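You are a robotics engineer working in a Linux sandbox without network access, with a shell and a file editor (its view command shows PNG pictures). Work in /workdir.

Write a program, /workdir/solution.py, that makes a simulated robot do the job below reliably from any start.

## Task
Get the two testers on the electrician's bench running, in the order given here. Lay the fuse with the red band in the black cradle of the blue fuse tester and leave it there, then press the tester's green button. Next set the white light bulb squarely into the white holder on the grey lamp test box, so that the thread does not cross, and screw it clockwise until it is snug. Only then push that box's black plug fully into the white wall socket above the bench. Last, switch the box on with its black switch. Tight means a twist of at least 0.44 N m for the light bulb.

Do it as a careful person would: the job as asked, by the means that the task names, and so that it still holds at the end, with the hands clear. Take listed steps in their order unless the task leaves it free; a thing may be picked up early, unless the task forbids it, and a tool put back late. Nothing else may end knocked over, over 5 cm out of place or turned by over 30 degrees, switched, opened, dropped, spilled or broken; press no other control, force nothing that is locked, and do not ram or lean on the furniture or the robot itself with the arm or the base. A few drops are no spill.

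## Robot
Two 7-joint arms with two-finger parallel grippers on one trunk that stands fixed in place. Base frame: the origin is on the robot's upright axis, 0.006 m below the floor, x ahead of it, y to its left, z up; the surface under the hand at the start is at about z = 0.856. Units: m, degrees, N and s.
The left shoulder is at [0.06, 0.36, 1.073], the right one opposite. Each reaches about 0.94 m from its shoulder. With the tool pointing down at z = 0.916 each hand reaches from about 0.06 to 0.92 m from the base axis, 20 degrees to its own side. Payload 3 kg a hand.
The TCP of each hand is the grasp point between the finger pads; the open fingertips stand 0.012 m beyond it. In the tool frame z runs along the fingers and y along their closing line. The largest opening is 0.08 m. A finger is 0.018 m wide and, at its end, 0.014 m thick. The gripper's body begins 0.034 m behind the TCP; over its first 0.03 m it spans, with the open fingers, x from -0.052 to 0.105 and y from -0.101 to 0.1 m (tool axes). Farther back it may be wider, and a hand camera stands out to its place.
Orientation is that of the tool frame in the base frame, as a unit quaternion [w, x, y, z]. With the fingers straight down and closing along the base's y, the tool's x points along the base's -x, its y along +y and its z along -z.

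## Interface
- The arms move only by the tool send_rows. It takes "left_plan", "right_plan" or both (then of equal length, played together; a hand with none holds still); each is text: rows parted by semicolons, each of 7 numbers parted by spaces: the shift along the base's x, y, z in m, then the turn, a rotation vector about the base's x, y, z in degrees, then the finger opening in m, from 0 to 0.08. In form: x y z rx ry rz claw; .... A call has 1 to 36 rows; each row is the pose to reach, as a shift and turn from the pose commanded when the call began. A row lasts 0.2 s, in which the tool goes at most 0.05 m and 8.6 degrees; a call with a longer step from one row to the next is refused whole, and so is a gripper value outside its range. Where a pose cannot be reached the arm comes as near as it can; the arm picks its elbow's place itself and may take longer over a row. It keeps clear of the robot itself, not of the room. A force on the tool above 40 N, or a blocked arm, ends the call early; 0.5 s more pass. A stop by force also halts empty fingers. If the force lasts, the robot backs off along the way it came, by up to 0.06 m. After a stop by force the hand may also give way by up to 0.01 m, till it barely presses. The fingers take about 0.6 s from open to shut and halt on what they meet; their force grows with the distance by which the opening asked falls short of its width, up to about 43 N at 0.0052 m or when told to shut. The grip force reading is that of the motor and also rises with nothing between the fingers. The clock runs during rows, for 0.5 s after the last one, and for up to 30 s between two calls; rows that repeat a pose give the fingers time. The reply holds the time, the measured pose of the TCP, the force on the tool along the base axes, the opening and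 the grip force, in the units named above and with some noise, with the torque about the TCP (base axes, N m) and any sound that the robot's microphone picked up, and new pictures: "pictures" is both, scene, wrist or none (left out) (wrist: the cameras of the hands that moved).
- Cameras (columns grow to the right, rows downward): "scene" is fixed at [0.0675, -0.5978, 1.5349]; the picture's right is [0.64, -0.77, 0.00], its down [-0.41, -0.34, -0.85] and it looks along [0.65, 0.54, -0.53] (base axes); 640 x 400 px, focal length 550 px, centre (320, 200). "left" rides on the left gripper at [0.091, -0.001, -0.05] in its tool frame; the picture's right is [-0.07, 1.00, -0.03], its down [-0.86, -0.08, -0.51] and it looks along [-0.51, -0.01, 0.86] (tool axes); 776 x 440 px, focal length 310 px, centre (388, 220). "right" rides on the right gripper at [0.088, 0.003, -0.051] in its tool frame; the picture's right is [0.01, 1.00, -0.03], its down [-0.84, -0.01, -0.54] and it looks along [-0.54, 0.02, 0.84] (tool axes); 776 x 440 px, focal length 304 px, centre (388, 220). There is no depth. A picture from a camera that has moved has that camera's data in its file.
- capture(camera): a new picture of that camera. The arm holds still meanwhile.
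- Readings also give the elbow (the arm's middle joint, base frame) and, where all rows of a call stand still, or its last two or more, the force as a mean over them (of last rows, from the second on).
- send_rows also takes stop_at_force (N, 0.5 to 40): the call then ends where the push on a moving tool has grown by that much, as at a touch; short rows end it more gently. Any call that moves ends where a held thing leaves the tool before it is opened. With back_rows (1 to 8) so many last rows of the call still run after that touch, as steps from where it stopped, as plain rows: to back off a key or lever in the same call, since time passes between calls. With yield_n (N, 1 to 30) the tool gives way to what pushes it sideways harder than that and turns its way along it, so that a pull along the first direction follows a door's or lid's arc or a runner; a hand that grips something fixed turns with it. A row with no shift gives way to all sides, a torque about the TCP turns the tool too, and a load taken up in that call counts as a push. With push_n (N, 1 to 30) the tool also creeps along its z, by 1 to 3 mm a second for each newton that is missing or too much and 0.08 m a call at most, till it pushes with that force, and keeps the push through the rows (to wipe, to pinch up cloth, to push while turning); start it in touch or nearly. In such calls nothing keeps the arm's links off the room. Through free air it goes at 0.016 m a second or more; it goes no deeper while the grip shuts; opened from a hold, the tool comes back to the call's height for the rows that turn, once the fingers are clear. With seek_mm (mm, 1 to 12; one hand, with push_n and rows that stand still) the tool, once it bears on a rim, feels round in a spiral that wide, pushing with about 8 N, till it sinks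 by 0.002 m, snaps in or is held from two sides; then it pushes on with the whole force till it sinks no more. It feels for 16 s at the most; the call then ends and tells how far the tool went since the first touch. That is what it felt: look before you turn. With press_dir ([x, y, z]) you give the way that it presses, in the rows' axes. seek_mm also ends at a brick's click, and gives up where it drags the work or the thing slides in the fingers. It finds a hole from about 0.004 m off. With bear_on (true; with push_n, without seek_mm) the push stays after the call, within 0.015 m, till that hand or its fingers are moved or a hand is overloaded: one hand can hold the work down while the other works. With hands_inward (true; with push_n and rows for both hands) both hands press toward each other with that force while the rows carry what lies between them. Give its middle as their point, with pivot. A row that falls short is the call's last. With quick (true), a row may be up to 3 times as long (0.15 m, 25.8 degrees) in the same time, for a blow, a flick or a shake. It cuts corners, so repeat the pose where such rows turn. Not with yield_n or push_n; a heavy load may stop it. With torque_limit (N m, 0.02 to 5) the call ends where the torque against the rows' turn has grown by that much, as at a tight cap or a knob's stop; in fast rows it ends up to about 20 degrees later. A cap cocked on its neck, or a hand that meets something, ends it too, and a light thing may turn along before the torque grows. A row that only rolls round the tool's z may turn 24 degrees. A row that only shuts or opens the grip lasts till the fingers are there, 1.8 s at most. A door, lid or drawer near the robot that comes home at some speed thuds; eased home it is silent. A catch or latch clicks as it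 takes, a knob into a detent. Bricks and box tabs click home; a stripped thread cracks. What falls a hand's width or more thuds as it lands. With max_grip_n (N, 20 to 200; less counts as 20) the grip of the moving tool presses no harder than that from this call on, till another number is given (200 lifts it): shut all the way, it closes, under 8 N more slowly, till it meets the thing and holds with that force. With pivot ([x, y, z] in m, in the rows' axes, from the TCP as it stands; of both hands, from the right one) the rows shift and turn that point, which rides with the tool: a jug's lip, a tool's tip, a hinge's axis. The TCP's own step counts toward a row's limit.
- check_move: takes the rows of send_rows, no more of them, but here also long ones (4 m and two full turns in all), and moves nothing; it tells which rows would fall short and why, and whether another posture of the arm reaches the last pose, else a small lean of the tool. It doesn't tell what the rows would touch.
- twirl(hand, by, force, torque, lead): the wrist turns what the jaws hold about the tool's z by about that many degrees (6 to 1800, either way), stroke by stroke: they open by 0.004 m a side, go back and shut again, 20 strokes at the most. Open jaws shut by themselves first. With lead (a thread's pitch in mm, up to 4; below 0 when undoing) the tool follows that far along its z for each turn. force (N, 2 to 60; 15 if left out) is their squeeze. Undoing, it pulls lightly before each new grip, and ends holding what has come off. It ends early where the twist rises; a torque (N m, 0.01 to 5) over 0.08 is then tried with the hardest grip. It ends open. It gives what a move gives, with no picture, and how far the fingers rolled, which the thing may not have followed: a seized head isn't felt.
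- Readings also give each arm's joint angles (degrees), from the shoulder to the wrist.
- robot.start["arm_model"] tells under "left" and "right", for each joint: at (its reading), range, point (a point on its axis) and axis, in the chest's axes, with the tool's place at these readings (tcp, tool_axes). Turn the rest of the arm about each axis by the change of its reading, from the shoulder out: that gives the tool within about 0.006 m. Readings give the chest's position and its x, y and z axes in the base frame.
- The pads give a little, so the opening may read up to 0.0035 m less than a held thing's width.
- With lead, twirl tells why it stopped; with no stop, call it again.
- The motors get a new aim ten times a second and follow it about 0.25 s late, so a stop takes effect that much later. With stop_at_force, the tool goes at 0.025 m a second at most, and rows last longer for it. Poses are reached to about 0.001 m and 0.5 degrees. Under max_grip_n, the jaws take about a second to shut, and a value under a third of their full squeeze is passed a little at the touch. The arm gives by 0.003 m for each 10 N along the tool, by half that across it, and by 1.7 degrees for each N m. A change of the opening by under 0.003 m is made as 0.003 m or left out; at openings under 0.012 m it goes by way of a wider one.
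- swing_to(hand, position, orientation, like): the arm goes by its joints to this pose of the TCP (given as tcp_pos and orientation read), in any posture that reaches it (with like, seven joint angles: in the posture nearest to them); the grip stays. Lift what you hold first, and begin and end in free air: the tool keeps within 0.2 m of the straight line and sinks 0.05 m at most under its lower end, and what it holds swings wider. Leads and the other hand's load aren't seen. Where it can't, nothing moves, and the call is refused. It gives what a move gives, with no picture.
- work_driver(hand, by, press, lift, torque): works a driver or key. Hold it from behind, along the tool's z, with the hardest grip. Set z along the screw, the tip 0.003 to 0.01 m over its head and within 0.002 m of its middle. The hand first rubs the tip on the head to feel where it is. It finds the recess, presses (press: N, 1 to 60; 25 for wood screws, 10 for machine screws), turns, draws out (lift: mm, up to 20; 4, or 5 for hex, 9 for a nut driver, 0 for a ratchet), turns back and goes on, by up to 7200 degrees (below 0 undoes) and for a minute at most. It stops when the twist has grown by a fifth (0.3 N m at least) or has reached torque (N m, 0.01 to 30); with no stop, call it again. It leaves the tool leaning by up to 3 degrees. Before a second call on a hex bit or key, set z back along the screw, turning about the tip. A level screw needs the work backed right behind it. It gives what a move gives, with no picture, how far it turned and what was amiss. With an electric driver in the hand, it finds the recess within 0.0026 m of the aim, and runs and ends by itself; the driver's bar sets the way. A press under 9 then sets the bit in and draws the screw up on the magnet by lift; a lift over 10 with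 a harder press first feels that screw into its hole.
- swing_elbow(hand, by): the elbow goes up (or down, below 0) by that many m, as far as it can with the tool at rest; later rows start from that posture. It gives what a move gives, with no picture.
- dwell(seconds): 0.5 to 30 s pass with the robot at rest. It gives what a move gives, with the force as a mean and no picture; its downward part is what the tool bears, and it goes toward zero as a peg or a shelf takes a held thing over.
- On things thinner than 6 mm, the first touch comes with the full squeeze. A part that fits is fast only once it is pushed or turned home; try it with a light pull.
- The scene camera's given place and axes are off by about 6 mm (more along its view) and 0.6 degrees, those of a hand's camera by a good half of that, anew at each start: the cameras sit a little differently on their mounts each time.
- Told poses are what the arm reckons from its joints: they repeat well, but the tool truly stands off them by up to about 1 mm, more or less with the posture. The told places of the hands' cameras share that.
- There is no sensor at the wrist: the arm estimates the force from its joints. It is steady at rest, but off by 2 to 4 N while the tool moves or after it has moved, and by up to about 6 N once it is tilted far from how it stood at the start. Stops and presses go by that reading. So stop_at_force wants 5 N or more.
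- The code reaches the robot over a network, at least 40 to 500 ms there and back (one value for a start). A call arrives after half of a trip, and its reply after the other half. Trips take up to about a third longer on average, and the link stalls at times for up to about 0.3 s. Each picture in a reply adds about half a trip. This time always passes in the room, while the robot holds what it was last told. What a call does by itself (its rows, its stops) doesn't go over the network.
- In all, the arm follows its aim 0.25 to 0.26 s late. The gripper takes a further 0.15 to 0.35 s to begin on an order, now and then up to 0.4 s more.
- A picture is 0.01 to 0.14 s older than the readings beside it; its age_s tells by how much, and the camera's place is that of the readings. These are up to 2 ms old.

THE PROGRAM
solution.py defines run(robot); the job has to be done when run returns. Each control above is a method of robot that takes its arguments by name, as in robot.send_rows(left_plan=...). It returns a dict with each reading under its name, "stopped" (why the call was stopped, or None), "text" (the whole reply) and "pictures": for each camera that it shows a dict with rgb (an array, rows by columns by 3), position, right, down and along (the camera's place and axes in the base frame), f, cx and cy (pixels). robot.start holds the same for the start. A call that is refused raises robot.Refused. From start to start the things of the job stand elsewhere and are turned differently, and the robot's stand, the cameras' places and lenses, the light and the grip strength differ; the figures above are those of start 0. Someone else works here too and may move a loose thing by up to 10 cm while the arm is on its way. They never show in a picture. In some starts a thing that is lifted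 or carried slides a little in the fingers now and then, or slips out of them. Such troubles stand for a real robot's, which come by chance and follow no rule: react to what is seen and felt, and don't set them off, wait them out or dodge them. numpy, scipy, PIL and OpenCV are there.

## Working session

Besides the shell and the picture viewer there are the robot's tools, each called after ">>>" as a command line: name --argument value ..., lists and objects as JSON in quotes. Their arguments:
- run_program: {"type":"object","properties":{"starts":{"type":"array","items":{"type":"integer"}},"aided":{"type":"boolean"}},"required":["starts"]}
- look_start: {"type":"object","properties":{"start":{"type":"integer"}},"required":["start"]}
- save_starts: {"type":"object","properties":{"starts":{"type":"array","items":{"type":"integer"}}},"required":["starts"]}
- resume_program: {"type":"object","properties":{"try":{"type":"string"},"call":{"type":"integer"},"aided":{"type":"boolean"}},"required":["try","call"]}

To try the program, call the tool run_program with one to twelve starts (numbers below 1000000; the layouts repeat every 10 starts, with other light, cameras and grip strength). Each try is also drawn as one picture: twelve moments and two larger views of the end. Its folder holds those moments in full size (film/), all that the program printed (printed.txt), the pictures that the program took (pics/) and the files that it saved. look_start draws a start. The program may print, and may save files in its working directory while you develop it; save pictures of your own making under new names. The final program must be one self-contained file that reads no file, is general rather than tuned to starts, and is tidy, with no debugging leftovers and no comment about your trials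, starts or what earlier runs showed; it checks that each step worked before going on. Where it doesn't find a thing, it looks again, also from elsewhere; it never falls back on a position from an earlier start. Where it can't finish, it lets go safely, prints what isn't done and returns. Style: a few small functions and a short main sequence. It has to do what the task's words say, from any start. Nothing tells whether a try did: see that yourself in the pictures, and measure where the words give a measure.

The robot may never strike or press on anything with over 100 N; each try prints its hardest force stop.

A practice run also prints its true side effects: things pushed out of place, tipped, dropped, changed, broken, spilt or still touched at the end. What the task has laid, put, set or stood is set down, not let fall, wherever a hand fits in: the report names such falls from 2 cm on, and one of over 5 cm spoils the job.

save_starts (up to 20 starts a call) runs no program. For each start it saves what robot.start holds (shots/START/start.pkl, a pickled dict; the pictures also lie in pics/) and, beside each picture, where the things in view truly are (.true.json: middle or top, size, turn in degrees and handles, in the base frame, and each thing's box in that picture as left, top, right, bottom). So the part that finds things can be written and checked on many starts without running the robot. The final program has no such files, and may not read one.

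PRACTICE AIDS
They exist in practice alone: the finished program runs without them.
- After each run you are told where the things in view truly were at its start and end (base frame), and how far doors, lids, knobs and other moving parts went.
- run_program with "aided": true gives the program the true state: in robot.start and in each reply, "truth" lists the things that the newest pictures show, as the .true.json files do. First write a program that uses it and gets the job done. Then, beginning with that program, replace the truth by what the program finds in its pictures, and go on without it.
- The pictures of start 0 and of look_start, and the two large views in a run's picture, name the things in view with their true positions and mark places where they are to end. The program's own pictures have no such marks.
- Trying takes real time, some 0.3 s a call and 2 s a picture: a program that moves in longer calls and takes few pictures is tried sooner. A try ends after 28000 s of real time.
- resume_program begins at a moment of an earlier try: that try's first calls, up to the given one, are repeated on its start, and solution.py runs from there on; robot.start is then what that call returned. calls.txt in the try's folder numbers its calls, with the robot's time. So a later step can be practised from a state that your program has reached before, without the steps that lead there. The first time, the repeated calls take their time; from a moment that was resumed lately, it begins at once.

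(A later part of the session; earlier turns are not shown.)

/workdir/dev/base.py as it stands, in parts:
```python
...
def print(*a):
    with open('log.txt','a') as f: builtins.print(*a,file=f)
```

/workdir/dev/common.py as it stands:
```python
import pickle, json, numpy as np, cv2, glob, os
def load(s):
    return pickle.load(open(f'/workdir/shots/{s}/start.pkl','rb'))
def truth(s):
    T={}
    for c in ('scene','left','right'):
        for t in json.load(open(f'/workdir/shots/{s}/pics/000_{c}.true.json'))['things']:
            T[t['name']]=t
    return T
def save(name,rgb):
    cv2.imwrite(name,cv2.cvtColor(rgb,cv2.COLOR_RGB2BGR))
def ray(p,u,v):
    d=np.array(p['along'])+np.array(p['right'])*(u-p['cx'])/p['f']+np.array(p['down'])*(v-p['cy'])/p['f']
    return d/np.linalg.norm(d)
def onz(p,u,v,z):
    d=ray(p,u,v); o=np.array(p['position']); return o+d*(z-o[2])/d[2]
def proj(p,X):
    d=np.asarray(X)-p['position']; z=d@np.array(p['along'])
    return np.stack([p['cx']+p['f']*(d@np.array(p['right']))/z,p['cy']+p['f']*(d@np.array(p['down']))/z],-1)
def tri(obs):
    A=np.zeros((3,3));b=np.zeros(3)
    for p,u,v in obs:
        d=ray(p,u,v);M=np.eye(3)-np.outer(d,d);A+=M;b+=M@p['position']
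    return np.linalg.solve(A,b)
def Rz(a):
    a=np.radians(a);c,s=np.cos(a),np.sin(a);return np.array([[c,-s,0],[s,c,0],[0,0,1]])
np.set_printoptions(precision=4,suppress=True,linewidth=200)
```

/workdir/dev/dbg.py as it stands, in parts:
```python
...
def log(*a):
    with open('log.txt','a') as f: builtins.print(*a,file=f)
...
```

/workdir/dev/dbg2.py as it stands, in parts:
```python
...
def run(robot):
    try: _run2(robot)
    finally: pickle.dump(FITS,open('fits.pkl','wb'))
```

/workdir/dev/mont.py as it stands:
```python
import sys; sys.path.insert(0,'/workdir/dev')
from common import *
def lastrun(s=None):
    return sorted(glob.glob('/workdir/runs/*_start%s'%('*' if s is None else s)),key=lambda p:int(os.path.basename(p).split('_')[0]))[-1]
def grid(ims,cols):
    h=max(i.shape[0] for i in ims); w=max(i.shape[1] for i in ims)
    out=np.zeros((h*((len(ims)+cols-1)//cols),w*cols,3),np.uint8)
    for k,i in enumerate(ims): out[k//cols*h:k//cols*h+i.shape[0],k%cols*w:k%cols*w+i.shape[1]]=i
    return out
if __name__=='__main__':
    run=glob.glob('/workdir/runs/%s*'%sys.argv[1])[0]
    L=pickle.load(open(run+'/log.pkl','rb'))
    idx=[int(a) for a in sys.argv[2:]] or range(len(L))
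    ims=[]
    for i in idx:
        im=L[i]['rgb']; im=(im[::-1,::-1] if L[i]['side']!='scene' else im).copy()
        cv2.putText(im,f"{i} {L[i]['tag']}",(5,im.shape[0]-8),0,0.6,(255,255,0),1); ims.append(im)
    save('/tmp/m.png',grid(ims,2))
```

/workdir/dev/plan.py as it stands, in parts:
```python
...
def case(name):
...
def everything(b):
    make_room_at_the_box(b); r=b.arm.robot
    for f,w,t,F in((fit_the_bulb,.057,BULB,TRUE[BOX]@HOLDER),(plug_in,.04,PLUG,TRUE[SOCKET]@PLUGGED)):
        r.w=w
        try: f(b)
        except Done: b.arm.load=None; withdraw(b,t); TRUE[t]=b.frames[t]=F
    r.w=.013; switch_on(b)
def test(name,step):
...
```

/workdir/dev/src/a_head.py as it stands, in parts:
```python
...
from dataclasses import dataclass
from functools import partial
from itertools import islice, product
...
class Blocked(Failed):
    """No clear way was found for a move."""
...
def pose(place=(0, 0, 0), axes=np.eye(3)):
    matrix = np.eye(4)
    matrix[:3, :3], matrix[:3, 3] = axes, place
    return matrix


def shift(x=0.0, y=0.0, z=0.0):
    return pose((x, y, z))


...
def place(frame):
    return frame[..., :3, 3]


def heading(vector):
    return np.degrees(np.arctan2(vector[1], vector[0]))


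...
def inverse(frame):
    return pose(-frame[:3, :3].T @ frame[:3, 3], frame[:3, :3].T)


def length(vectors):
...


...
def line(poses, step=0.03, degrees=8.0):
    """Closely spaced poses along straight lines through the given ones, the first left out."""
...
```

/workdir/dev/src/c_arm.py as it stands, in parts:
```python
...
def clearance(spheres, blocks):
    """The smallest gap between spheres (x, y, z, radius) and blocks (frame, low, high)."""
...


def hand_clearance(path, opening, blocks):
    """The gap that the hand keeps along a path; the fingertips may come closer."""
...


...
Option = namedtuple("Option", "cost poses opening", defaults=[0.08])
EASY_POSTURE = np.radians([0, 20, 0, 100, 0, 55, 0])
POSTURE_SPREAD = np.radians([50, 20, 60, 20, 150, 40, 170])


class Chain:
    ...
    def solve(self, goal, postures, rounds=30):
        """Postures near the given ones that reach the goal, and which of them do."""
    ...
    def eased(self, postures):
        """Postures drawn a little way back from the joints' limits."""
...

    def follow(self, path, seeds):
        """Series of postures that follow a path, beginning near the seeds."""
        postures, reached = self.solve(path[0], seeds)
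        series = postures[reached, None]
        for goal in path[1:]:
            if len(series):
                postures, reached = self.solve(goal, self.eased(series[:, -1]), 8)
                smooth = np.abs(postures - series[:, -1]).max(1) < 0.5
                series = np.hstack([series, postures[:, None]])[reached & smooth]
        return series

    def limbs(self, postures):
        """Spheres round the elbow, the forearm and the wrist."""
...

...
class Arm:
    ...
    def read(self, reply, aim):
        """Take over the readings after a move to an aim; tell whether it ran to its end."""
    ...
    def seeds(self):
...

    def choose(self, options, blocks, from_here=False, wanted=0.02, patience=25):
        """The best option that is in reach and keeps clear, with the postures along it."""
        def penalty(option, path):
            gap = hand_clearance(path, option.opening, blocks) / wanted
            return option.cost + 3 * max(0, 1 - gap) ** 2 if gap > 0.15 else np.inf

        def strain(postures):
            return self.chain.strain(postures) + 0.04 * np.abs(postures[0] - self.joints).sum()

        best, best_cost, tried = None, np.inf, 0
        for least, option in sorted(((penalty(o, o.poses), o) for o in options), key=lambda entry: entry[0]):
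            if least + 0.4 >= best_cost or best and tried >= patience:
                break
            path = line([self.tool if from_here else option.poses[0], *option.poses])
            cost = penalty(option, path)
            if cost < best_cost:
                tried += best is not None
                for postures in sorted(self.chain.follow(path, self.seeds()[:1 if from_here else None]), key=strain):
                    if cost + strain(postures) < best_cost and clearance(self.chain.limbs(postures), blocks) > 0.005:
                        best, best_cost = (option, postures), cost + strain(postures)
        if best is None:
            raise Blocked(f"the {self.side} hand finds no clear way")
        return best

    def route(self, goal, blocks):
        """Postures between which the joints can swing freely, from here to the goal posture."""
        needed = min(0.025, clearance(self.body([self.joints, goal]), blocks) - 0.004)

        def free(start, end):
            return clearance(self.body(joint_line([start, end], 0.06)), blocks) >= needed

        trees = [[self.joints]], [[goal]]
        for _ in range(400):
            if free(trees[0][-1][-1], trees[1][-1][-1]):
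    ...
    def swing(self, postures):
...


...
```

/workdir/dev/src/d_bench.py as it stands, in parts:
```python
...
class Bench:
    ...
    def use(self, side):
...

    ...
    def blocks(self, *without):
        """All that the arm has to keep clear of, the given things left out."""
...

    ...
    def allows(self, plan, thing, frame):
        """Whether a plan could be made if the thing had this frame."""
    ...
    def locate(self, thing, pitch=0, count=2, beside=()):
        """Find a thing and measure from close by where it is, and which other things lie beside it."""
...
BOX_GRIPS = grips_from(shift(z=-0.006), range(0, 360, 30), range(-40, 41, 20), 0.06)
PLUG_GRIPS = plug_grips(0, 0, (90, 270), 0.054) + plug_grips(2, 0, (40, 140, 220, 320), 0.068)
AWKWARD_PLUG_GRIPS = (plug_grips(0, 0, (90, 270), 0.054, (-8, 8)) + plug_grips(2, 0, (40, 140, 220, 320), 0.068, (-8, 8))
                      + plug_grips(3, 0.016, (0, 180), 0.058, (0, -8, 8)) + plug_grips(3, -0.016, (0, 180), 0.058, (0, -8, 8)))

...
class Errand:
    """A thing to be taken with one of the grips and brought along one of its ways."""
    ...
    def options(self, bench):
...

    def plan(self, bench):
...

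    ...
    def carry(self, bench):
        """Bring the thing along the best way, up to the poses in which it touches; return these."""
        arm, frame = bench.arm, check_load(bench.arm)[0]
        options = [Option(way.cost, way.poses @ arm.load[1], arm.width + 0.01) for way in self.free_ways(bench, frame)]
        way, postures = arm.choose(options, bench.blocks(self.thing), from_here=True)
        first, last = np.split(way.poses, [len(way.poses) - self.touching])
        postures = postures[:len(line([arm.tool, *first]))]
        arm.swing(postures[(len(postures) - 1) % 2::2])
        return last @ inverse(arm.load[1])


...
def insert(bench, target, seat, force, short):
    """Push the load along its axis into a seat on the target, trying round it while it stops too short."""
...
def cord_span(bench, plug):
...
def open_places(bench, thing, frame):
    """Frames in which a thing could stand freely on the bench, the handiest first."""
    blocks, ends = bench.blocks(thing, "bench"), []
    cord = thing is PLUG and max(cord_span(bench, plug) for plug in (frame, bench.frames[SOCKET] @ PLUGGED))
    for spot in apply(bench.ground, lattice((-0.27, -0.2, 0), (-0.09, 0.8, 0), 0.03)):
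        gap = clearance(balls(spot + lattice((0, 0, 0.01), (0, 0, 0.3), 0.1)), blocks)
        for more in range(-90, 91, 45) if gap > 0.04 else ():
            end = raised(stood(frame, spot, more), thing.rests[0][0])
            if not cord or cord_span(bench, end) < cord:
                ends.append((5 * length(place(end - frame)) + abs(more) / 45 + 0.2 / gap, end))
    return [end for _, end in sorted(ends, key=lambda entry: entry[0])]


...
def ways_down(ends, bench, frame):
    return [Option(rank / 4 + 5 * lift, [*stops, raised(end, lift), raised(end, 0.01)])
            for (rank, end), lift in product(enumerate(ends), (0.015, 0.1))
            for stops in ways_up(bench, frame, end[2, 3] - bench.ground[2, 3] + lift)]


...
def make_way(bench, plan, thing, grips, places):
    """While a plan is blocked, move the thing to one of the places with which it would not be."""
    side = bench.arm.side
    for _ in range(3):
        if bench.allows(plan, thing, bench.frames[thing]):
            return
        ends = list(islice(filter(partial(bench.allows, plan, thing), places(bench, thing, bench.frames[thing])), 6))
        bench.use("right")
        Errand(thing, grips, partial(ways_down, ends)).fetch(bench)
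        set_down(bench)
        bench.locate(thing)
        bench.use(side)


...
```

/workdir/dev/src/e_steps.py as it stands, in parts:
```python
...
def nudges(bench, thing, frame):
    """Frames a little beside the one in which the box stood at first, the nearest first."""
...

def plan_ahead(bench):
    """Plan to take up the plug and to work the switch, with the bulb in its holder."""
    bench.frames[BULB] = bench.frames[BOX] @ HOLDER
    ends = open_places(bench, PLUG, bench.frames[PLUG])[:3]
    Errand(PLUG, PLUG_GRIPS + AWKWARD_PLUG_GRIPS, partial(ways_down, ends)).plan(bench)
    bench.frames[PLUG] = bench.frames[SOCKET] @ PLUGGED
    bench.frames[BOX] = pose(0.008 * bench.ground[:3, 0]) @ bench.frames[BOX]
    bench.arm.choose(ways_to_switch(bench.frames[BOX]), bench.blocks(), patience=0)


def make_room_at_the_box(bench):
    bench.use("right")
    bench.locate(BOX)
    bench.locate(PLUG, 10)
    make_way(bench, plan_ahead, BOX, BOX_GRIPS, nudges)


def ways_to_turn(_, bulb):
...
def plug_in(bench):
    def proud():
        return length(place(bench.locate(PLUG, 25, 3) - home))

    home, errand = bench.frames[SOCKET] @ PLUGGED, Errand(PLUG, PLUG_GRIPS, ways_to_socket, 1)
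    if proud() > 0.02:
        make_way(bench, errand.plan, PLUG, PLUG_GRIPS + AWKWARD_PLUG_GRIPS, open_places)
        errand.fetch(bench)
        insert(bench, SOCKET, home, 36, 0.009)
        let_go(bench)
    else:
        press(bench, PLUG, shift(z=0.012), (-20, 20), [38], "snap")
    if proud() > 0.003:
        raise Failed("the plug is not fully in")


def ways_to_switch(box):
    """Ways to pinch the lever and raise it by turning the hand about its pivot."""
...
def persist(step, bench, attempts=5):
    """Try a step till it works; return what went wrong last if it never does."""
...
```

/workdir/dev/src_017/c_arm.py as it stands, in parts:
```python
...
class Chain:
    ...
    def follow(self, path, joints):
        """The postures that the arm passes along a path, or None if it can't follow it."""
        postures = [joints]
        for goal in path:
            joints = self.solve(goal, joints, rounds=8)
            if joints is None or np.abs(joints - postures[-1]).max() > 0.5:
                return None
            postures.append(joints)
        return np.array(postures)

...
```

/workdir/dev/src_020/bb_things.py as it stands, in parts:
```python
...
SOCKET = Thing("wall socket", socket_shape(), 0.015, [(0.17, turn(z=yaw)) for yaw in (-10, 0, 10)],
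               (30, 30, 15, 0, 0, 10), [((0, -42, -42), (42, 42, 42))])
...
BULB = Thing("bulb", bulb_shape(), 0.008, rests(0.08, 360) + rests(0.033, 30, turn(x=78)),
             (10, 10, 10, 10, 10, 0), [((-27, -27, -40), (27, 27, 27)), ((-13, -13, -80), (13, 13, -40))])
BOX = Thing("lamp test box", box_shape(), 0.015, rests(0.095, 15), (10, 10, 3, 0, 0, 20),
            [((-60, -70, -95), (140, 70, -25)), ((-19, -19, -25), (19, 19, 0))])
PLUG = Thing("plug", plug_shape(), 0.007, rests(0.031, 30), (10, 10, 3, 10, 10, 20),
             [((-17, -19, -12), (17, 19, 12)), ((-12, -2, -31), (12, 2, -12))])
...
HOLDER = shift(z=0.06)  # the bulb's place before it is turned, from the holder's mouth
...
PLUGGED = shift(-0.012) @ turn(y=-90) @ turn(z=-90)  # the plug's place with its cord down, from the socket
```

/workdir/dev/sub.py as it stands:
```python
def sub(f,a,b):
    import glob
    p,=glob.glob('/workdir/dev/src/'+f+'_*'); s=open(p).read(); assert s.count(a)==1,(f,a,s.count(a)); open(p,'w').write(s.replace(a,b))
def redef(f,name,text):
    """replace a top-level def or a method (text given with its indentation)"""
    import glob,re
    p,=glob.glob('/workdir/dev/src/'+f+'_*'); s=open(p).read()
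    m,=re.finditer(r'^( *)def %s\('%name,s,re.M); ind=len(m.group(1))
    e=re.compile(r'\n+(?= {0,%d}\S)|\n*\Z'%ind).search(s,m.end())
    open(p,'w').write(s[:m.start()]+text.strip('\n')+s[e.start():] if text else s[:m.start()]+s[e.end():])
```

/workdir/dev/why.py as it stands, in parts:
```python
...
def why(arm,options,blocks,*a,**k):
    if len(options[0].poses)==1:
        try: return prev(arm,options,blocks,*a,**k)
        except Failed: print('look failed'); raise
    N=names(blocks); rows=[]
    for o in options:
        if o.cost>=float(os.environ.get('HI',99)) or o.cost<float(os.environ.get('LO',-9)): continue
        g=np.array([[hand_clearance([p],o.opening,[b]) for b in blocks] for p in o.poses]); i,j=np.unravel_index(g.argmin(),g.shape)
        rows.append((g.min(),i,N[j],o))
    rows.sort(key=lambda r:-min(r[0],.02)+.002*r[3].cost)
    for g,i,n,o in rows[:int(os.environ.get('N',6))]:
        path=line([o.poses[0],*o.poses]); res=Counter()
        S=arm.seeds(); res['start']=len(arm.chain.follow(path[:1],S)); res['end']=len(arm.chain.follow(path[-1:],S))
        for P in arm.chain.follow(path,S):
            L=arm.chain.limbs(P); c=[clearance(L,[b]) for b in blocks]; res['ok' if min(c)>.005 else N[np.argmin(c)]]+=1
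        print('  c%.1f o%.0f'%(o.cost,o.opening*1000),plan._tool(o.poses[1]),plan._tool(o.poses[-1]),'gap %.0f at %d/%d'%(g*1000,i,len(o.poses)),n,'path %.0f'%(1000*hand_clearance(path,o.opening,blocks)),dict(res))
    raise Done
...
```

View /tmp/m.png

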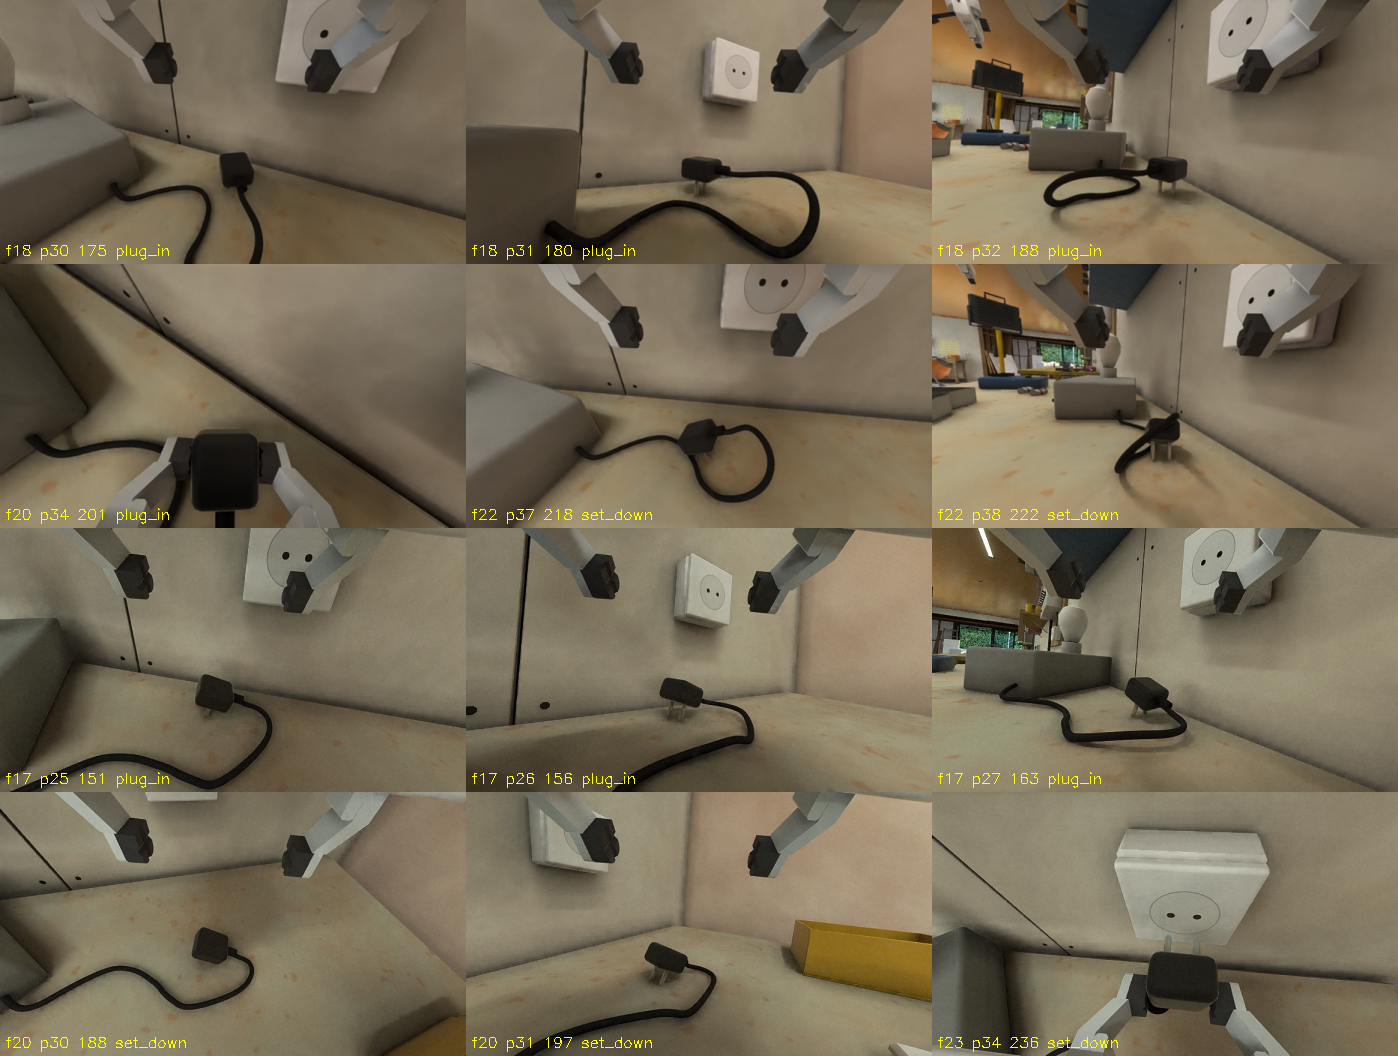

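```bash
cd /workdir && python3 - <<'EOF'
import sys; sys.path.insert(0,'/workdir/dev')
from mont import *
ims=[]
for s in (8,6,7):
    L=pickle.load(open(f'/workdir/runs/015_start{s}/log.pkl','rb'))
    ks=[k for k,e in enumerate(L) if 'plug' in e['tag']][:2]
    sc=load(s)['pictures']['scene']['rgb']; ims.append(cv2.resize(sc[137:400,174:640],(466,264)))
    for k in ks: ims.append(cv2.resize(L[k]['rgb'][::-1,::-1],(466,264),interpolation=cv2.INTER_AREA))
save('/tmp/m.png',grid(ims,3))
EOF
```

```text
(no output)
```

View /tmp/m.png

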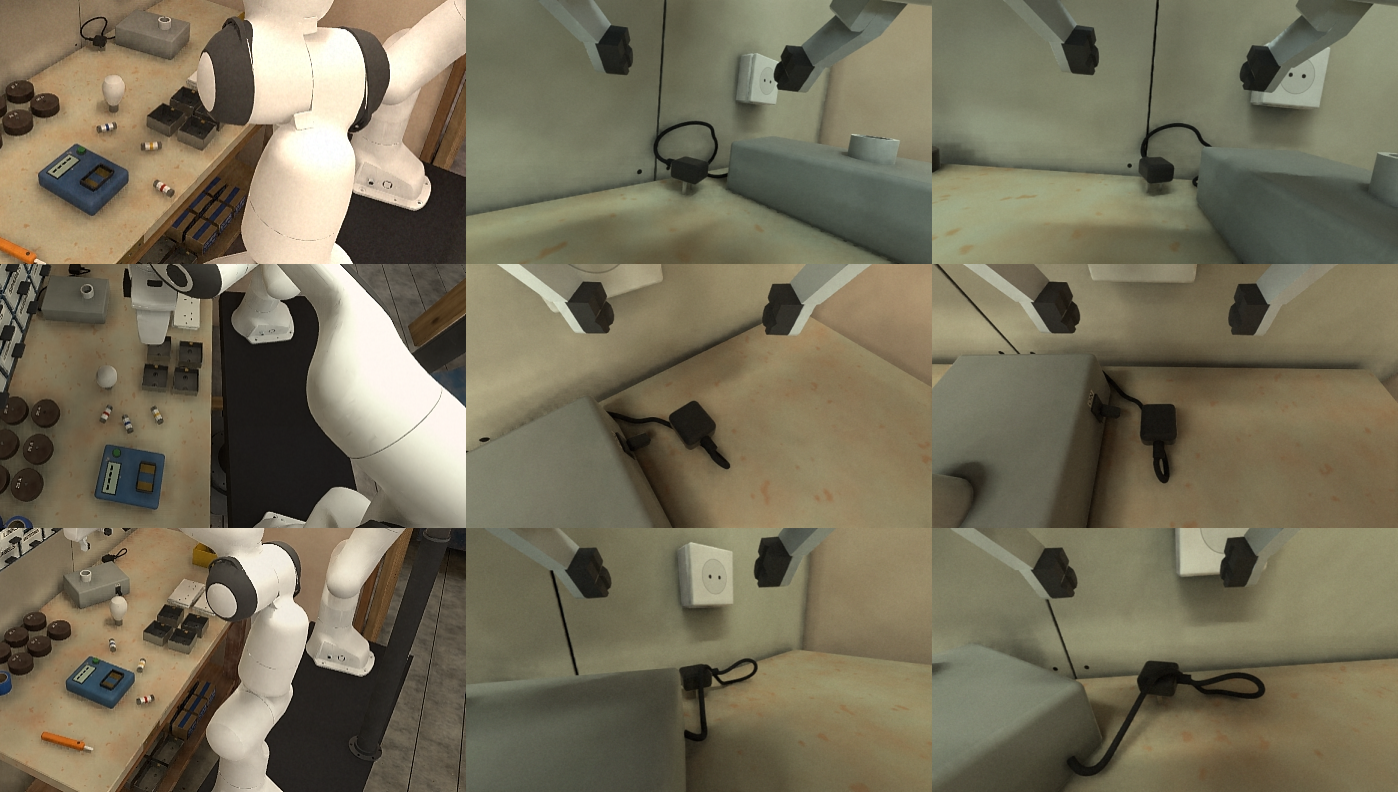

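```bash
cd /workdir && python3 - <<'EOF'
import sys; sys.path.insert(0,'/workdir/dev')
from sub import *
sub('c','''POSTURE_SPREAD = np.radians([50, 20, 60, 20, 150, 40, 170])
''','''SEED_POSTURES = EASY_POSTURE + np.radians([50, 20, 80, 20, 160, 40, 170]) * np.random.default_rng(0).uniform(-1, 1, (60, 7))
''')
redef('c','follow','''
    @lru_cache(20000)
    def reach(self, goal):
        """Postures of all kinds that reach a goal, which is given as a flat tuple."""
        postures, reached = self.solve(np.reshape(goal, (4, 4)), SEED_POSTURES, 30)
        return postures[reached]

    def follow(self, path, postures=None):
        """Series of postures that follow a path, from the given first ones or from any."""
        if postures is None:
            ends = self.reach(tuple(path[-1].flat))
            postures = self.reach(tuple(path[0].flat)) if len(ends) else ends
        series = postures[:, None]
        for goal in path[1:]:
            if len(series):
                postures, reached = self.solve(goal, self.eased(series[:, -1]), 8)
                smooth = np.abs(postures - series[:, -1]).max(1) < 0.5
                series = np.hstack([series, postures[:, None]])[reached & smooth]
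        return series
''')
redef('c','seeds','')
sub('c','self.chain.follow(path, self.seeds()[:1 if from_here else None])','self.chain.follow(path, self.joints[None] if from_here else None)')
sub('c','''            path = line([self.tool if from_here else option.poses[0], *option.poses])
''','''            start = self.tool if from_here else option.poses[0]
            path = [start, *line([start, *option.poses])]
''')
sub('d','''        postures = postures[:len(line([arm.tool, *first]))]
        arm.swing(postures[(len(postures) - 1) % 2::2])
''','''        arm.swing(postures[len(line([arm.tool, *first])):0:-2][::-1])
''')
redef('c','choose','''
    def choose(self, options, blocks, from_here=False, wanted=0.02, patience=25):
        """The best option that is in reach and keeps clear, with the postures along it."""
        def penalty(option, path):
            gap = hand_clearance(path, option.opening, blocks) / wanted
            return option.cost + 3 * max(0, 1 - gap) ** 2 if gap > 0.15 else np.inf

        def strain(postures):
            return self.chain.strain(postures) + 0.04 * np.abs(postures[0] - self.joints).sum()

        @cache
        def reach(*goal):
            postures, reached = self.chain.solve(np.reshape(goal, (4, 4)), SEED_POSTURES)
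            return [joints for joints in postures[reached] if clearance(self.chain.limbs([joints]), blocks) > 0.005]

        best, best_cost, tried = None, np.inf, 0
        for least, option in sorted(((penalty(o, o.poses), o) for o in options), key=lambda entry: entry[0]):
            if least + 0.4 >= best_cost or best and tried >= patience:
                break
            firsts = [self.joints] if from_here else reach(*option.poses[0].flat) and reach(*option.poses[-1].flat) and reach(*option.poses[0].flat)
            if not firsts:
                continue
            path = line([self.tool if from_here else option.poses[0], *option.poses])
            cost = penalty(option, path)
            if cost < best_cost:
                tried += best is not None
                for postures in sorted(self.chain.follow(path, firsts), key=strain):
                    if cost + strain(postures) < best_cost and clearance(self.chain.limbs(postures), blocks) > 0.005:
                        best, best_cost = (option, postures), cost + strain(postures)
        if best is None:
            raise Blocked(f"the {self.side} hand finds no clear way")
        return best
''')
sub('c','''    @lru_cache(20000)
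''','')
s=open('dev/src/c_arm.py').read()
a=s.index('    def reach(self, goal):'); b=s.index('        for goal in path[1:]:')
s=s[:a]+'''    def follow(self, path, firsts):
        """The series of postures that follow a path on from each of the first ones, as far as they can."""
        series = np.array(firsts)[:, None]
'''+s[b:].replace('for goal in path[1:]:','for goal in path:')
open('dev/src/c_arm.py','w').write(s)
sub('a','import partial','import cache, partial')
s=open('dev/src/d_bench.py').read()
s=s.replace('(-8, 8))','(-8, 8, -16, 16))').replace('(0, -8, 8))','(0, -8, 8, -16, 16))')
open('dev/src/d_bench.py','w').write(s)
sub('d','max(cord_span(bench, plug) for plug in (frame, bench.frames[SOCKET] @ PLUGGED))','max(0.24, cord_span(bench, frame), cord_span(bench, bench.frames[SOCKET] @ PLUGGED) + 0.04)')
sub('d','5 * length(place(end - frame)) + abs(more) / 45 + 0.2 / gap','3 * length(place(end - frame)) + abs(more) / 60 + 0.4 / gap')
EOF
cat dev/vis.py; dev/pp all 8 18 19 23 1 4
```

```text
import sys; sys.path.insert(0,'/workdir/dev')
from ba import *
from mont import grid
for _f in sorted(glob.glob('/workdir/dev/src/b*.py')): exec(open(_f).read())
RUNS=sorted(glob.glob('/workdir/runs/015*'))
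def logof(d): return pickle.load(open(d+'/log.pkl','rb'))
def errof(d,side):
    x=pickle.load(open(d+'/err.pkl','rb'))[side]; return shift(*x[:3]/1000)@turn(*x[3:6])
def viewof(p,E,hide=True):
    v=View(p,cam(p)@E); v.rgb=p['rgb']; v.tool=toolof(p); w=p['reply'][p['side']+'_gripper_width']
    if hide:
        for f in fingers(w-0.002,np.vstack([FINGER_TIP*1.15,FINGER_ROOT*1.15])): v.hide(apply(v.tool,f))
    return v
def overlay(v,shape,frame,size=380,pad=1.3,gamma=0.7,txt='',draw=True):
    s=shape.outline(place(inverse(frame)@v.camera),shape.samples)[0]; px=v.project(apply(frame,s[:,:3]))
    c=(px.min(0)+px.max(0))/2; h=max((px.max(0)-px.min(0)).max()/2*pad,12); k=size/(2*h)
    M=np.array([[-k,0,size/2+k*c[0]],[0,-k,size/2+k*c[1]]])
    im=cv2.warpAffine((255*(v.rgb/255)**gamma).astype(np.uint8),M,(size,size),flags=cv2.INTER_CUBIC)
    if draw:
        for q in px@M[:,:2].T+M[:,2]: cv2.circle(im,tuple(int(a) for a in np.clip(q*16,-1e6,1e6)),12,(0,255,0),-1,cv2.LINE_AA,4)
    cv2.putText(im,txt,(3,14),0,0.45,(255,255,0),1)
    return im
def diff(A,B):
    D=inverse(A)@B; return np.r_[place(D)*1000,Rotation.from_matrix(D[:3,:3]).as_rotvec(degrees=True)]
def quality(S,frames,cases,sig=1.0):
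    a=b=0
    for F,(T,V) in zip(frames,cases):
        for v in V:
            _,o,s,w=S.edges(F,v,3); a+=w@(s/(1+(o/sig)**2)); b+=w.sum()
    return a/b
def tune(make,P,cases,slack,free=None,steps=(1,1,0.5,0.5,0.25,0.25,0.1),gauge=(1,1,1,0,0,0)):
    """coordinate descent on shape parameters P (mm); cases = [(true frame, views)]"""
    P=dict(P); frames=[T for T,V in cases]
    for it,st in enumerate(steps):
        sig=2 if it==0 else 1 if st>0.3 else 0.7
        best=quality(make(**P),frames,cases,sig)
        for k in free or list(P):
            for sg in(1,-1):
                moved=False
                for _ in range(6):
                    Q=dict(P); Q[k]=round(P[k]+sg*st,3); q=quality(make(**Q),frames,cases,sig)
                    if q<=best: break
                    P,best,moved=Q,q,True
                if moved: break
        S=make(**P); M=[S.fit(T,V,slack) for T,V in cases]; D=np.array([diff(T,m.frame) for m,(T,V) in zip(M,cases)])
        g=np.median(D,0)*gauge; frames=[m.frame@shift(*-g[:3]/1000)@turn(*-g[3:]) for m in M]
    print(round(best,3),P,'\n med',np.median(D,0).round(2),'sd',D.std(0).round(2),'support',np.round([m.support for m in M],2))
    return P,M
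_pad=np.array([(x,y,z) for y in(0,8.4) for x,z in((-8,-5.4),(10.2,-5.4),(10.2,9),(0,12),(-8,11.5))])/1000
_f=fingers(0.08,_pad); PADS_=Shape(_f[0],*(part(q,-8*LIGHT,0.001) for q in _f))
_cache={}
def calib(d,side,useba=True,L=None):
    if (d,side,useba) not in _cache:
        P=[p for p in L or logof(d) if p['side']==side][:2]; E=errof(d,side) if useba else np.eye(4)
        V=[viewof(p,E,False) for p in P]
        for v in V: v.camera=inverse(v.tool)@v.camera
        m=PADS_.fit(np.eye(4),V,(10,10,10,.1,0,.1) if useba else (10,10,10,.4,0,.4),25)
        if m.support<0.4: print("pad support",d,side,m.support)
        _cache[d,side,useba]=E@inverse(V[0].camera)@inverse(m.frame)@V[0].camera
    return _cache[d,side,useba]
LOGS={}
def getlog(d):
    if d not in LOGS: LOGS[d]=logof(d)
    return LOGS[d]
def benchz(T):
    return np.mean([T['lamp test box']['centre'][2]-.0475,T['lamp test box']['foot_top_z'][0],T['red fuse']['centre'][2]-.0088,T['lamp test box socket']['centre'][2]-.17])
def trueframe(T,n):
    z=benchz(T)
    if n=='fuse': t=T['red fuse']; return pose(t['centre'])@turn(z=t['yaw'])
    if n=='tester': t=T['fuse cradle']; return shift(*t['top'][:2],z)@turn(z=t['yaw']+90)
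    if n=='bulb': t=T['light bulb']; return shift(*t['centre'][:2],z)
    if n=='box': t=T['lamp test box']; return shift(*t['centre'][:2],z)@turn(z=t['yaw'])@shift(-.04)
    if n=='plug': t=T['lamp test box plug']; return pose(t['centre'])@turn(z=t['yaw'])@shift(z=.0095)
    if n=='socket': t=T['lamp test box socket']; return pose(t['centre'])@turn(z=t['yaw']+90)@shift(-.011)
TAG=dict(fuse='red fuse',tester='fuse cradle',bulb='light bulb',box='lamp test box',plug='lamp test box plug',socket='lamp test box socket')
def casesof(n,useba=True,tag=None,runs=None):
    out=[]
    for d in runs or RUNS:
        L=getlog(d); P=[p for p in L if p['tag'].split(' ',1)[1] in (tag or [TAG[n]])]
        out.append((trueframe(L[-1]['truth'],n),[viewof(p,calib(d,p['side'],useba,L)) for p in P]))
    return out
BAD 8 all box(-0.17,0.04,10) plug(-0.03,0.18,115) bulb(-0.26,0.40,2) FAILED: the right hand finds no clear way calls 11 91s
BAD 18 all box(-0.17,0.04,10) plug(-0.03,0.18,115) bulb(-0.26,0.40,2) FAILED: the right hand finds no clear way calls 20 95s
ok  23 all [c1.1 26/40/-0.6>19/40/-0.6 gap60 o60 n7 0s] put lamp test box [-0.17  0.19] -8 [c2.5 90/60/-0.9>30/60/-0.9 gap12 o80 n8 3s] [c4.7 32/19/-0.2>32/19/-0.2 gap4 o68 n7 0s] put plug [-0.17 -0.05] 116 [c2.4 23/20/+0.3>-3/70/-0.9 gap25 o54 n9 2s] [c1.5 57/43/+0.6>6/15/+0.1 gap11 o30 n6 0s] calls 165 40s
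ok  1 all [c3.9 90/60/-0.9>-5/60/-0.9 gap12 o80 n8 3s] [c1.5 29/40/+0.6>29/40/+0.6 gap14 o54 n7 1s] put plug [-0.17 -0.02] -59 [c1.5 -151/20/+0.3>-2/70/-0.9 gap15 o54 n9 2s] [c0.1 -17/45/+0.7>-17/9/+0.2 gap17 o30 n6 0s] calls 167 20s
ok  4 all [c3.2 90/60/-0.9>-30/60/-0.9 gap12 o80 n8 2s] [c4.0 1/21/-0.3>1/21/-0.3 gap16 o68 n7 2s] put plug [-0.17 -0.02] 14 [c2.1 -71/20/+0.3>5/70/-0.9 gap15 o54 n9 3s] [c0.2 -46/50/+0.8>-46/14/+0.2 gap12 o30 n6 0s] calls 177 43s
BAD 19 all box(-0.20,0.19,-86) plug(-0.05,-0.12,155) bulb(-0.27,0.37,-6) [c1.8 0/30/-0.5>-60/30/-0.5 gap12 o80 n8 2s] [c3.2 21/30/+0.5>21/30/+0.5 gap20 o68 n7 5s] put plug [-0.19 -0.08] 155 [c3.7 121/10/+0.2>-2/84/-0.6 gap8 o68 n9 6s] FAILED: the right hand finds no clear way calls 100 418s
```

```bash
cd /workdir && python3 - <<'EOF'
s=open('dev/why.py').read()
s=s.replace("S=arm.seeds(); res['start']=len(arm.chain.follow(path[:1],S)); res['end']=len(arm.chain.follow(path[-1:],S))","S,ok=arm.chain.solve(o.poses[0],SEED_POSTURES); S=S[ok]; res['start']=len(S); res['end']=int(arm.chain.solve(path[-1],SEED_POSTURES)[1].sum())")
s=s.replace("    if len(options[0].poses)==1:","    if not options: print('no options'); raise Done\n    if len(options[0].poses)==1:")
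open('dev/why.py','w').write(s)
EOF
N=8 python3 dev/why.py switch 19 8; N=10 python3 dev/why.py room 8; python3 -c "
import sys; sys.path.insert(0,'dev')
from plan import *
for n in (0,1,2,3,4,5,6,7,8,9,13,14,18,19,23): G=case(str(n))[0]; print(n,place(G)[:2].round(2),round(heading(G[:,0])),end='; ')"
```

```text
  c0.1 o30 10/35/+0.6 -170/1/-0.0 gap 10 at 5/6 lamp test box path 10 {'start': 37, 'end': 22, 'ok': 15}
  c0.2 o30 10/30/+0.5 -170/6/-0.1 gap 7 at 5/6 lamp test box path 7 {'start': 33, 'end': 21, 'ok': 18}
  c0.0 o30 10/40/+0.6 10/4/+0.1 gap 5 at 1/6 socket plates path 5 {'start': 51, 'end': 22, 'ok': 11}
  c1.6 o30 -14/38/+0.6 -82/15/-0.0 gap 6 at 1/6 socket plates path 6 {'start': 35, 'end': 24, 'ok': 25}
  c1.6 o30 34/38/+0.6 102/15/-0.0 gap 6 at 1/6 socket plates path 6 {'start': 53, 'end': 21, 'ok': 10}
  c0.4 o30 10/25/-0.4 -170/11/+0.2 gap 3 at 5/6 lamp test box path 3 {'start': 46, 'end': 50, 'ok': 46}
  c1.8 o30 38/33/+0.5 121/16/-0.1 gap 4 at 5/6 lamp test box path 4 {'start': 29, 'end': 21, 'ok': 11}
  c1.8 o30 -18/33/+0.5 -101/16/-0.1 gap 4 at 5/6 lamp test box path 4 {'start': 26, 'end': 22, 'ok': 25, 'robot': 1}
ok  19 switch calls 9 1s
  c1.6 o30 79/47/+0.7 42/17/+0.1 gap -12 at 4/6 wall socket path -12 {'start': 0, 'end': 43}
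  c1.8 o30 81/52/+0.8 55/20/+0.2 gap -13 at 5/6 wall socket path -14 {'start': 0, 'end': 42}
  c1.5 o30 76/43/-0.6 25/15/-0.1 gap -14 at 5/6 wall socket path -14 {'start': 33, 'end': 35, 'bulb': 30}
  c1.5 o30 76/43/+0.6 25/15/+0.1 gap -14 at 5/6 wall socket path -14 {'start': 44, 'end': 46, 'bulb': 42}
  c0.4 o30 98/55/+0.8 98/19/+0.3 gap -16 at 0/6 back wall path -16 {'start': 0, 'end': 0}
  c0.2 o30 98/50/+0.8 98/14/+0.2 gap -17 at 5/6 wall socket path -17 {'start': 0, 'end': 0}
  c1.6 o30 79/47/-0.7 42/17/-0.1 gap -15 at 1/6 bench path -15 {'start': 0, 'end': 33}
  c1.6 o30 74/38/-0.6 6/15/+0.0 gap -15 at 5/6 plug path -15 {'start': 30, 'end': 34, 'bulb': 30}
ok  8 switch calls 9 1s
  c7.8 o58 -46/52/+0.8 -46/52/+0.8 gap -0 at 6/7 lamp test box path -27 {'start': 36, 'end': 47, 'drawer cabinet': 29, 'parts bin': 7}
  c8.1 o58 -46/52/+0.8 -46/52/+0.8 gap -0 at 6/7 lamp test box path -29 {'start': 36, 'end': 49, 'drawer cabinet': 29, 'parts bin': 6, 'ok': 1}
  c6.8 o58 -57/50/+0.8 -57/50/+0.8 gap -5 at 4/7 drawer cabinet path -27 {'start': 37, 'end': 35, 'drawer cabinet': 35, 'lamp test box': 1, 'ok': 1}
  c7.8 o58 -46/52/+0.8 -46/52/+0.8 gap -4 at 4/7 drawer cabinet path -30 {'start': 36, 'end': 47, 'drawer cabinet': 32, 'parts bin': 4}
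  c7.1 o58 -57/50/+0.8 -57/50/+0.8 gap -5 at 4/7 drawer cabinet path -33 {'start': 37, 'end': 36, 'drawer cabinet': 35, 'ok': 2}
  c8.1 o58 -46/52/+0.8 -46/52/+0.8 gap -4 at 4/7 drawer cabinet path -29 {'start': 36, 'end': 49, 'drawer cabinet': 32, 'parts bin': 4}
  c8.3 o58 -46/52/+0.8 -46/52/+0.8 gap -4 at 4/7 drawer cabinet path -28 {'start': 36, 'end': 53, 'drawer cabinet': 32, 'parts bin': 4}
  c7.3 o68 -48/52/+0.8 -48/52/+0.8 gap -7 at 6/7 lamp test box path -28 {'start': 30, 'end': 47, 'drawer cabinet': 30}
  c6.7 o68 -48/52/+0.8 -48/52/+0.8 gap -8 at 6/7 lamp test box path -34 {'start': 30, 'end': 48, 'drawer cabinet': 29, 'parts bin': 1}
  c7.2 o58 -46/52/+0.8 -46/52/+0.8 gap -7 at 6/7 lamp test box path -30 {'start': 36, 'end': 48, 'drawer cabinet': 29, 'parts bin': 7}
ok  8 room calls 11 2s
0 [ 0.95 -0.34] 7; 1 [ 0.85 -0.41] -2; 2 [ 0.86 -0.54] -6; 3 [ 0.76 -0.66] -3; 4 [ 0.95 -0.33] 5; 5 [ 0.82 -0.44] -4; 6 [ 0.79 -0.43] -2; 7 [ 0.95 -0.32] 5; 8 [ 0.91 -0.47] -2; 9 [ 0.84 -0.32] 6; 13 [ 0.82 -0.46] -3; 14 [ 0.9  -0.33] 5; 18 [ 0.81 -0.46] -2; 19 [ 0.98 -0.25] 6; 23 [ 0.93 -0.42] -3; 
```

```bash
cd /workdir && python3 - <<'EOF'
import sys; sys.path.insert(0,'/workdir/dev')
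from sub import *
redef('e','plan_ahead','''
def plan_ahead(bench):
    """Plan to take up the plug and, with the bulb and the plug in their places, to work the switch."""
    ends = open_places(bench, PLUG, bench.frames[PLUG])[:3]
    Errand(PLUG, PLUG_GRIPS + AWKWARD_PLUG_GRIPS, partial(ways_down, ends)).plan(bench)
    bench.frames[BULB] = bench.frames[BOX] @ HOLDER
    bench.frames[PLUG] = bench.frames[SOCKET] @ PLUGGED
    bench.frames[BOX] = pose(0.008 * bench.ground[:3, 0]) @ bench.frames[BOX]
    bench.arm.choose(ways_to_switch(bench.frames[BOX]), bench.blocks(), patience=0)
''')
sub('d','(0.015, 0.1))','(0.015, 0.08))')
EOF
cat > /tmp/t8.py <<'EOF'
import sys; sys.path.insert(0,'/workdir/dev')
from plan import *
n=sys.argv[1]
b=test(n,'button'); b.use('right'); G=b.ground
def p1(bench):
    ends = open_places(bench, PLUG, bench.frames[PLUG])[:3]
    Errand(PLUG, PLUG_GRIPS + AWKWARD_PLUG_GRIPS, partial(ways_down, ends)).plan(bench)
def p0(bench):
    Errand(PLUG, PLUG_GRIPS + AWKWARD_PLUG_GRIPS, lambda b,f:[Option(0,[f])]).plan(bench)
def p2(bench):
    bench.frames[BULB] = bench.frames[BOX] @ HOLDER
    bench.frames[PLUG] = bench.frames[SOCKET] @ PLUGGED
    bench.arm.choose(ways_to_switch(bench.frames[BOX]), bench.blocks(), patience=0)
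def p3(bench):
    bench.frames[BULB] = bench.frames[BOX] @ HOLDER
    Errand(PLUG, PLUG_GRIPS, ways_to_socket, 1).plan(bench)
N=nudges(b,BOX,b.frames[BOX]); print(len(N)); k=0
for F in N:
    c=inverse(G)@F@shift(.04)
    if b.allows(p2,BOX,F) or F is N[0]:
        t=time.time(); print(place(c)[:2].round(3),round(heading(c[:,0])),[int(b.allows(p,BOX,F)) for p in (p0,p1,p3)],'%.0fs'%(time.time()-t),flush=True); k+=1
    if k>14: break
EOF
timeout 500 python3 /tmp/t8.py 8 > /tmp/a.txt & timeout 500 python3 /tmp/t8.py 18 > /tmp/b.txt; wait; paste /tmp/a.txt /tmp/b.txt
```

```text
ok  8 button [c0.0 -0/0/-0.0>-0/0/-0.0 gap82 o0 n2 0s] calls 11 0s	ok  18 button [c0.0 -0/0/-0.0>-0/0/-0.0 gap82 o0 n2 0s] calls 11 0s
136	136
[-0.131  0.049] 10 [1, 1, 0] 1s	[-0.131  0.049] 10 [1, 1, 0] 1s
[-0.143  0.047] 3 [1, 1, 0] 1s	[-0.131  0.049] 3 [1, 1, 0] 1s
[-0.141  0.035] 3 [1, 1, 0] 1s	[-0.129  0.037] 3 [1, 1, 0] 1s
[-0.145  0.059] 3 [1, 1, 0] 1s	[-0.143  0.047] 3 [1, 1, 0] 1s
[-0.154  0.045] 10 [1, 1, 0] 1s	[-0.141  0.035] 3 [1, 1, 0] 1s
[-0.131  0.049] -4 [1, 1, 0] 1s	[-0.117  0.039] 3 [1, 1, 0] 1s
[-0.119  0.051] -4 [1, 1, 0] 1s	[-0.145  0.059] 3 [1, 1, 0] 1s
[-0.133  0.061] -4 [1, 1, 0] 1s	[-0.154  0.045] 10 [1, 1, 0] 1s
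[-0.127  0.025] 3 [1, 1, 0] 1s	[-0.131  0.049] -4 [1, 1, 0] 1s
[-0.129  0.037] -4 [1, 1, 0] 1s	[-0.119  0.051] -4 [1, 1, 0] 1s
[-0.154  0.045] 3 [1, 1, 0] 1s	[-0.157  0.057] 10 [1, 1, 0] 1s
[-0.143  0.047] -4 [1, 1, 0] 1s	[-0.133  0.061] -4 [1, 1, 0] 1s
[-0.147  0.071] 3 [1, 1, 0] 1s	[-0.138  0.023] 10 [1, 1, 0] 1s
[-0.141  0.035] -4 [1, 1, 0] 1s	[-0.127  0.025] 3 [1, 1, 0] 1s
[-0.117  0.039] -4 [1, 1, 0] 1s	[-0.152  0.033] 10 [1, 1, 0] 1s
```

```bash
cd /workdir && python3 - <<'EOF'
import sys; sys.path.insert(0,'/workdir/dev')
from sub import *
redef('e','plan_ahead','''
def plan_plugging(bench):
    bench.frames[BULB] = bench.frames[BOX] @ HOLDER
    Errand(PLUG, PLUG_GRIPS, ways_to_socket, 1).plan(bench)


def plan_round_the_box(bench):
    """Plan to take up the plug, and to work the switch with some room to spare toward the wall."""
    box, ends = bench.frames[BOX], open_places(bench, PLUG, bench.frames[PLUG])
    Errand(PLUG, PLUG_GRIPS + AWKWARD_PLUG_GRIPS, partial(ways_down, ends[:3])).plan(bench)
    for frame in (box, pose(0.008 * bench.ground[:3, 0]) @ box):
        bench.frames.update({BOX: frame, BULB: frame @ HOLDER, PLUG: bench.frames[SOCKET] @ PLUGGED})
        bench.arm.choose(ways_to_switch(frame), bench.blocks(), patience=0)


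def free_the_plug(bench):
    bench.locate(PLUG, 10, 3)
    make_way(bench, plan_plugging, PLUG, PLUG_GRIPS + AWKWARD_PLUG_GRIPS, open_places)


def free_the_box(bench):
    bench.locate(BOX)
    make_way(bench, plan_round_the_box, BOX, BOX_GRIPS, nudges)
''')
redef('e','make_room_at_the_box','''
def make_room_at_the_box(bench):
    """Before the bulb stands in the way, shift the plug and the box if the hand could not work at them."""
    bench.use("right")
    for step in (free_the_plug, free_the_box, free_the_plug):
        persist(step, bench, 2)
''')
sub('e','make_way(bench, errand.plan, PLUG,','make_way(bench, plan_plugging, PLUG,')
sub('d','        bench.locate(thing)\n        bench.use(side)','        bench.locate(thing, 10, 3)\n        bench.use(side)')
EOF
cat > /tmp/prof.py <<'EOF'
import sys; sys.path.insert(0,'/workdir/dev')
from plan import *
import cProfile,pstats
cProfile.run("test(sys.argv[1],'all')",'/tmp/prof'); pstats.Stats('/tmp/prof').sort_stats('cumtime').print_stats(22)
EOF
timeout 550 python3 /tmp/prof.py 19 | grep -v '^$' | cut -c1-400 | awk 'NR==1||NR>8' > /tmp/a.txt & T=500 dev/pp all 8 18 ; wait; cat /tmp/a.txt
```

```text
(no output)
```

```bash
cd /workdir && pkill -f plan.py; cat > /tmp/prof.py <<'EOF'
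import sys; sys.path.insert(0,'/workdir/dev')
from plan import *
import cProfile,pstats
b=test(sys.argv[1],'button'); b.use('right'); G=b.ground
P=open_places(b,PLUG,b.frames[PLUG]); print(len(P))
def go():
    for F in P[:int(sys.argv[2]):int(sys.argv[3])]:
        c=inverse(G)@F; t=time.time(); print(place(c)[:2].round(2),round(heading(c[:,0])),b.allows(plan_plugging,PLUG,F),'%.0fs'%(time.time()-t),end='; ',flush=True)
cProfile.run("go()",'/tmp/prof'); pstats.Stats('/tmp/prof').sort_stats('cumtime').print_stats(16)
EOF
timeout 250 python3 /tmp/prof.py 19 40 5 | grep -v '^$' | cut -c1-400 | awk 'NR<4||NR>12' > /tmp/a.txt & timeout 250 python3 /tmp/prof.py 8 40 5 | grep -v '^$' | cut -c1-400 | awk 'NR<4||NR>12' ; wait; cat /tmp/a.txt
```

```text
ok  8 button [c0.0 -0/0/-0.0>-0/0/-0.0 gap82 o0 n2 0s] calls 11 0s
216
[-0.12 -0.17] 115 True 1s; [-0.12 -0.14] 115 True 1s; [-0.17 -0.14] 115 True 1s; [-0.09 -0.14] 160 True 1s; [-0.14 -0.14] 70 False 1s; [-0.17 -0.14] 160 False 1s; [-0.09 -0.2 ] -155 False 1s; [-0.17 -0.11] 115 False 1s; Mon Jan  4 03:41:40 2027    /tmp/prof
        8    0.005    0.001    6.302    0.788 <string>:179(plan)
        8    0.000    0.000    5.764    0.720 /workdir/dev/plan.py:64(choose)
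        8    0.001    0.000    5.764    0.720 <string>:185(choose)
     9075    0.039    0.000    5.280    0.001 <string>:35(hand_clearance)
     8019    0.006    0.000    4.991    0.001 <string>:187(penalty)
     8154    0.006    0.000    4.933    0.001 {built-in method builtins.sorted}
     8012    0.006    0.000    4.922    0.001 <string>:200(<genexpr>)
    18777    3.371    0.000    4.186    0.000 <string>:27(clearance)
    18825    0.184    0.000    0.632    0.000 <string>:16(swept)
      320    0.056    0.000    0.576    0.002 <string>:68(solve)
ok  19 button [c0.0 7/0/-0.0>7/0/-0.0 gap73 o0 n2 0s] calls 11 0s
306
[-0.14 -0.14] 155 False 12s; [-0.12 -0.14] 155 False 11s; [-0.17 -0.17] 155 False 12s; [-0.09 -0.2 ] 155 False 5s; [-0.14 -0.17] -160 False 8s; [-0.14 -0.11] -160 False 9s; [-0.12 -0.2 ] -160 False 6s; [-0.19 -0.17] 155 False 11s; Mon Jan  4 03:42:48 2027    /tmp/prof
        8    0.000    0.000   73.734    9.217 <string>:179(plan)
        8    0.000    0.000   73.180    9.148 /workdir/dev/plan.py:64(choose)
        8    0.091    0.011   73.180    9.148 <string>:185(choose)
    34085    4.524    0.000   47.974    0.001 <string>:68(solve)
     1554    0.416    0.000   39.732    0.026 <string>:87(follow)
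   164949   12.046    0.000   26.950    0.000 <string>:59(forward)
    12303    1.075    0.000   16.888    0.001 <string>:35(hand_clearance)
    11247    0.029    0.000   16.626    0.001 <string>:187(penalty)
    42000   11.871    0.000   14.657    0.000 <string>:27(clearance)
      786    0.038    0.000   13.719    0.017 <string>:194(reach)
```

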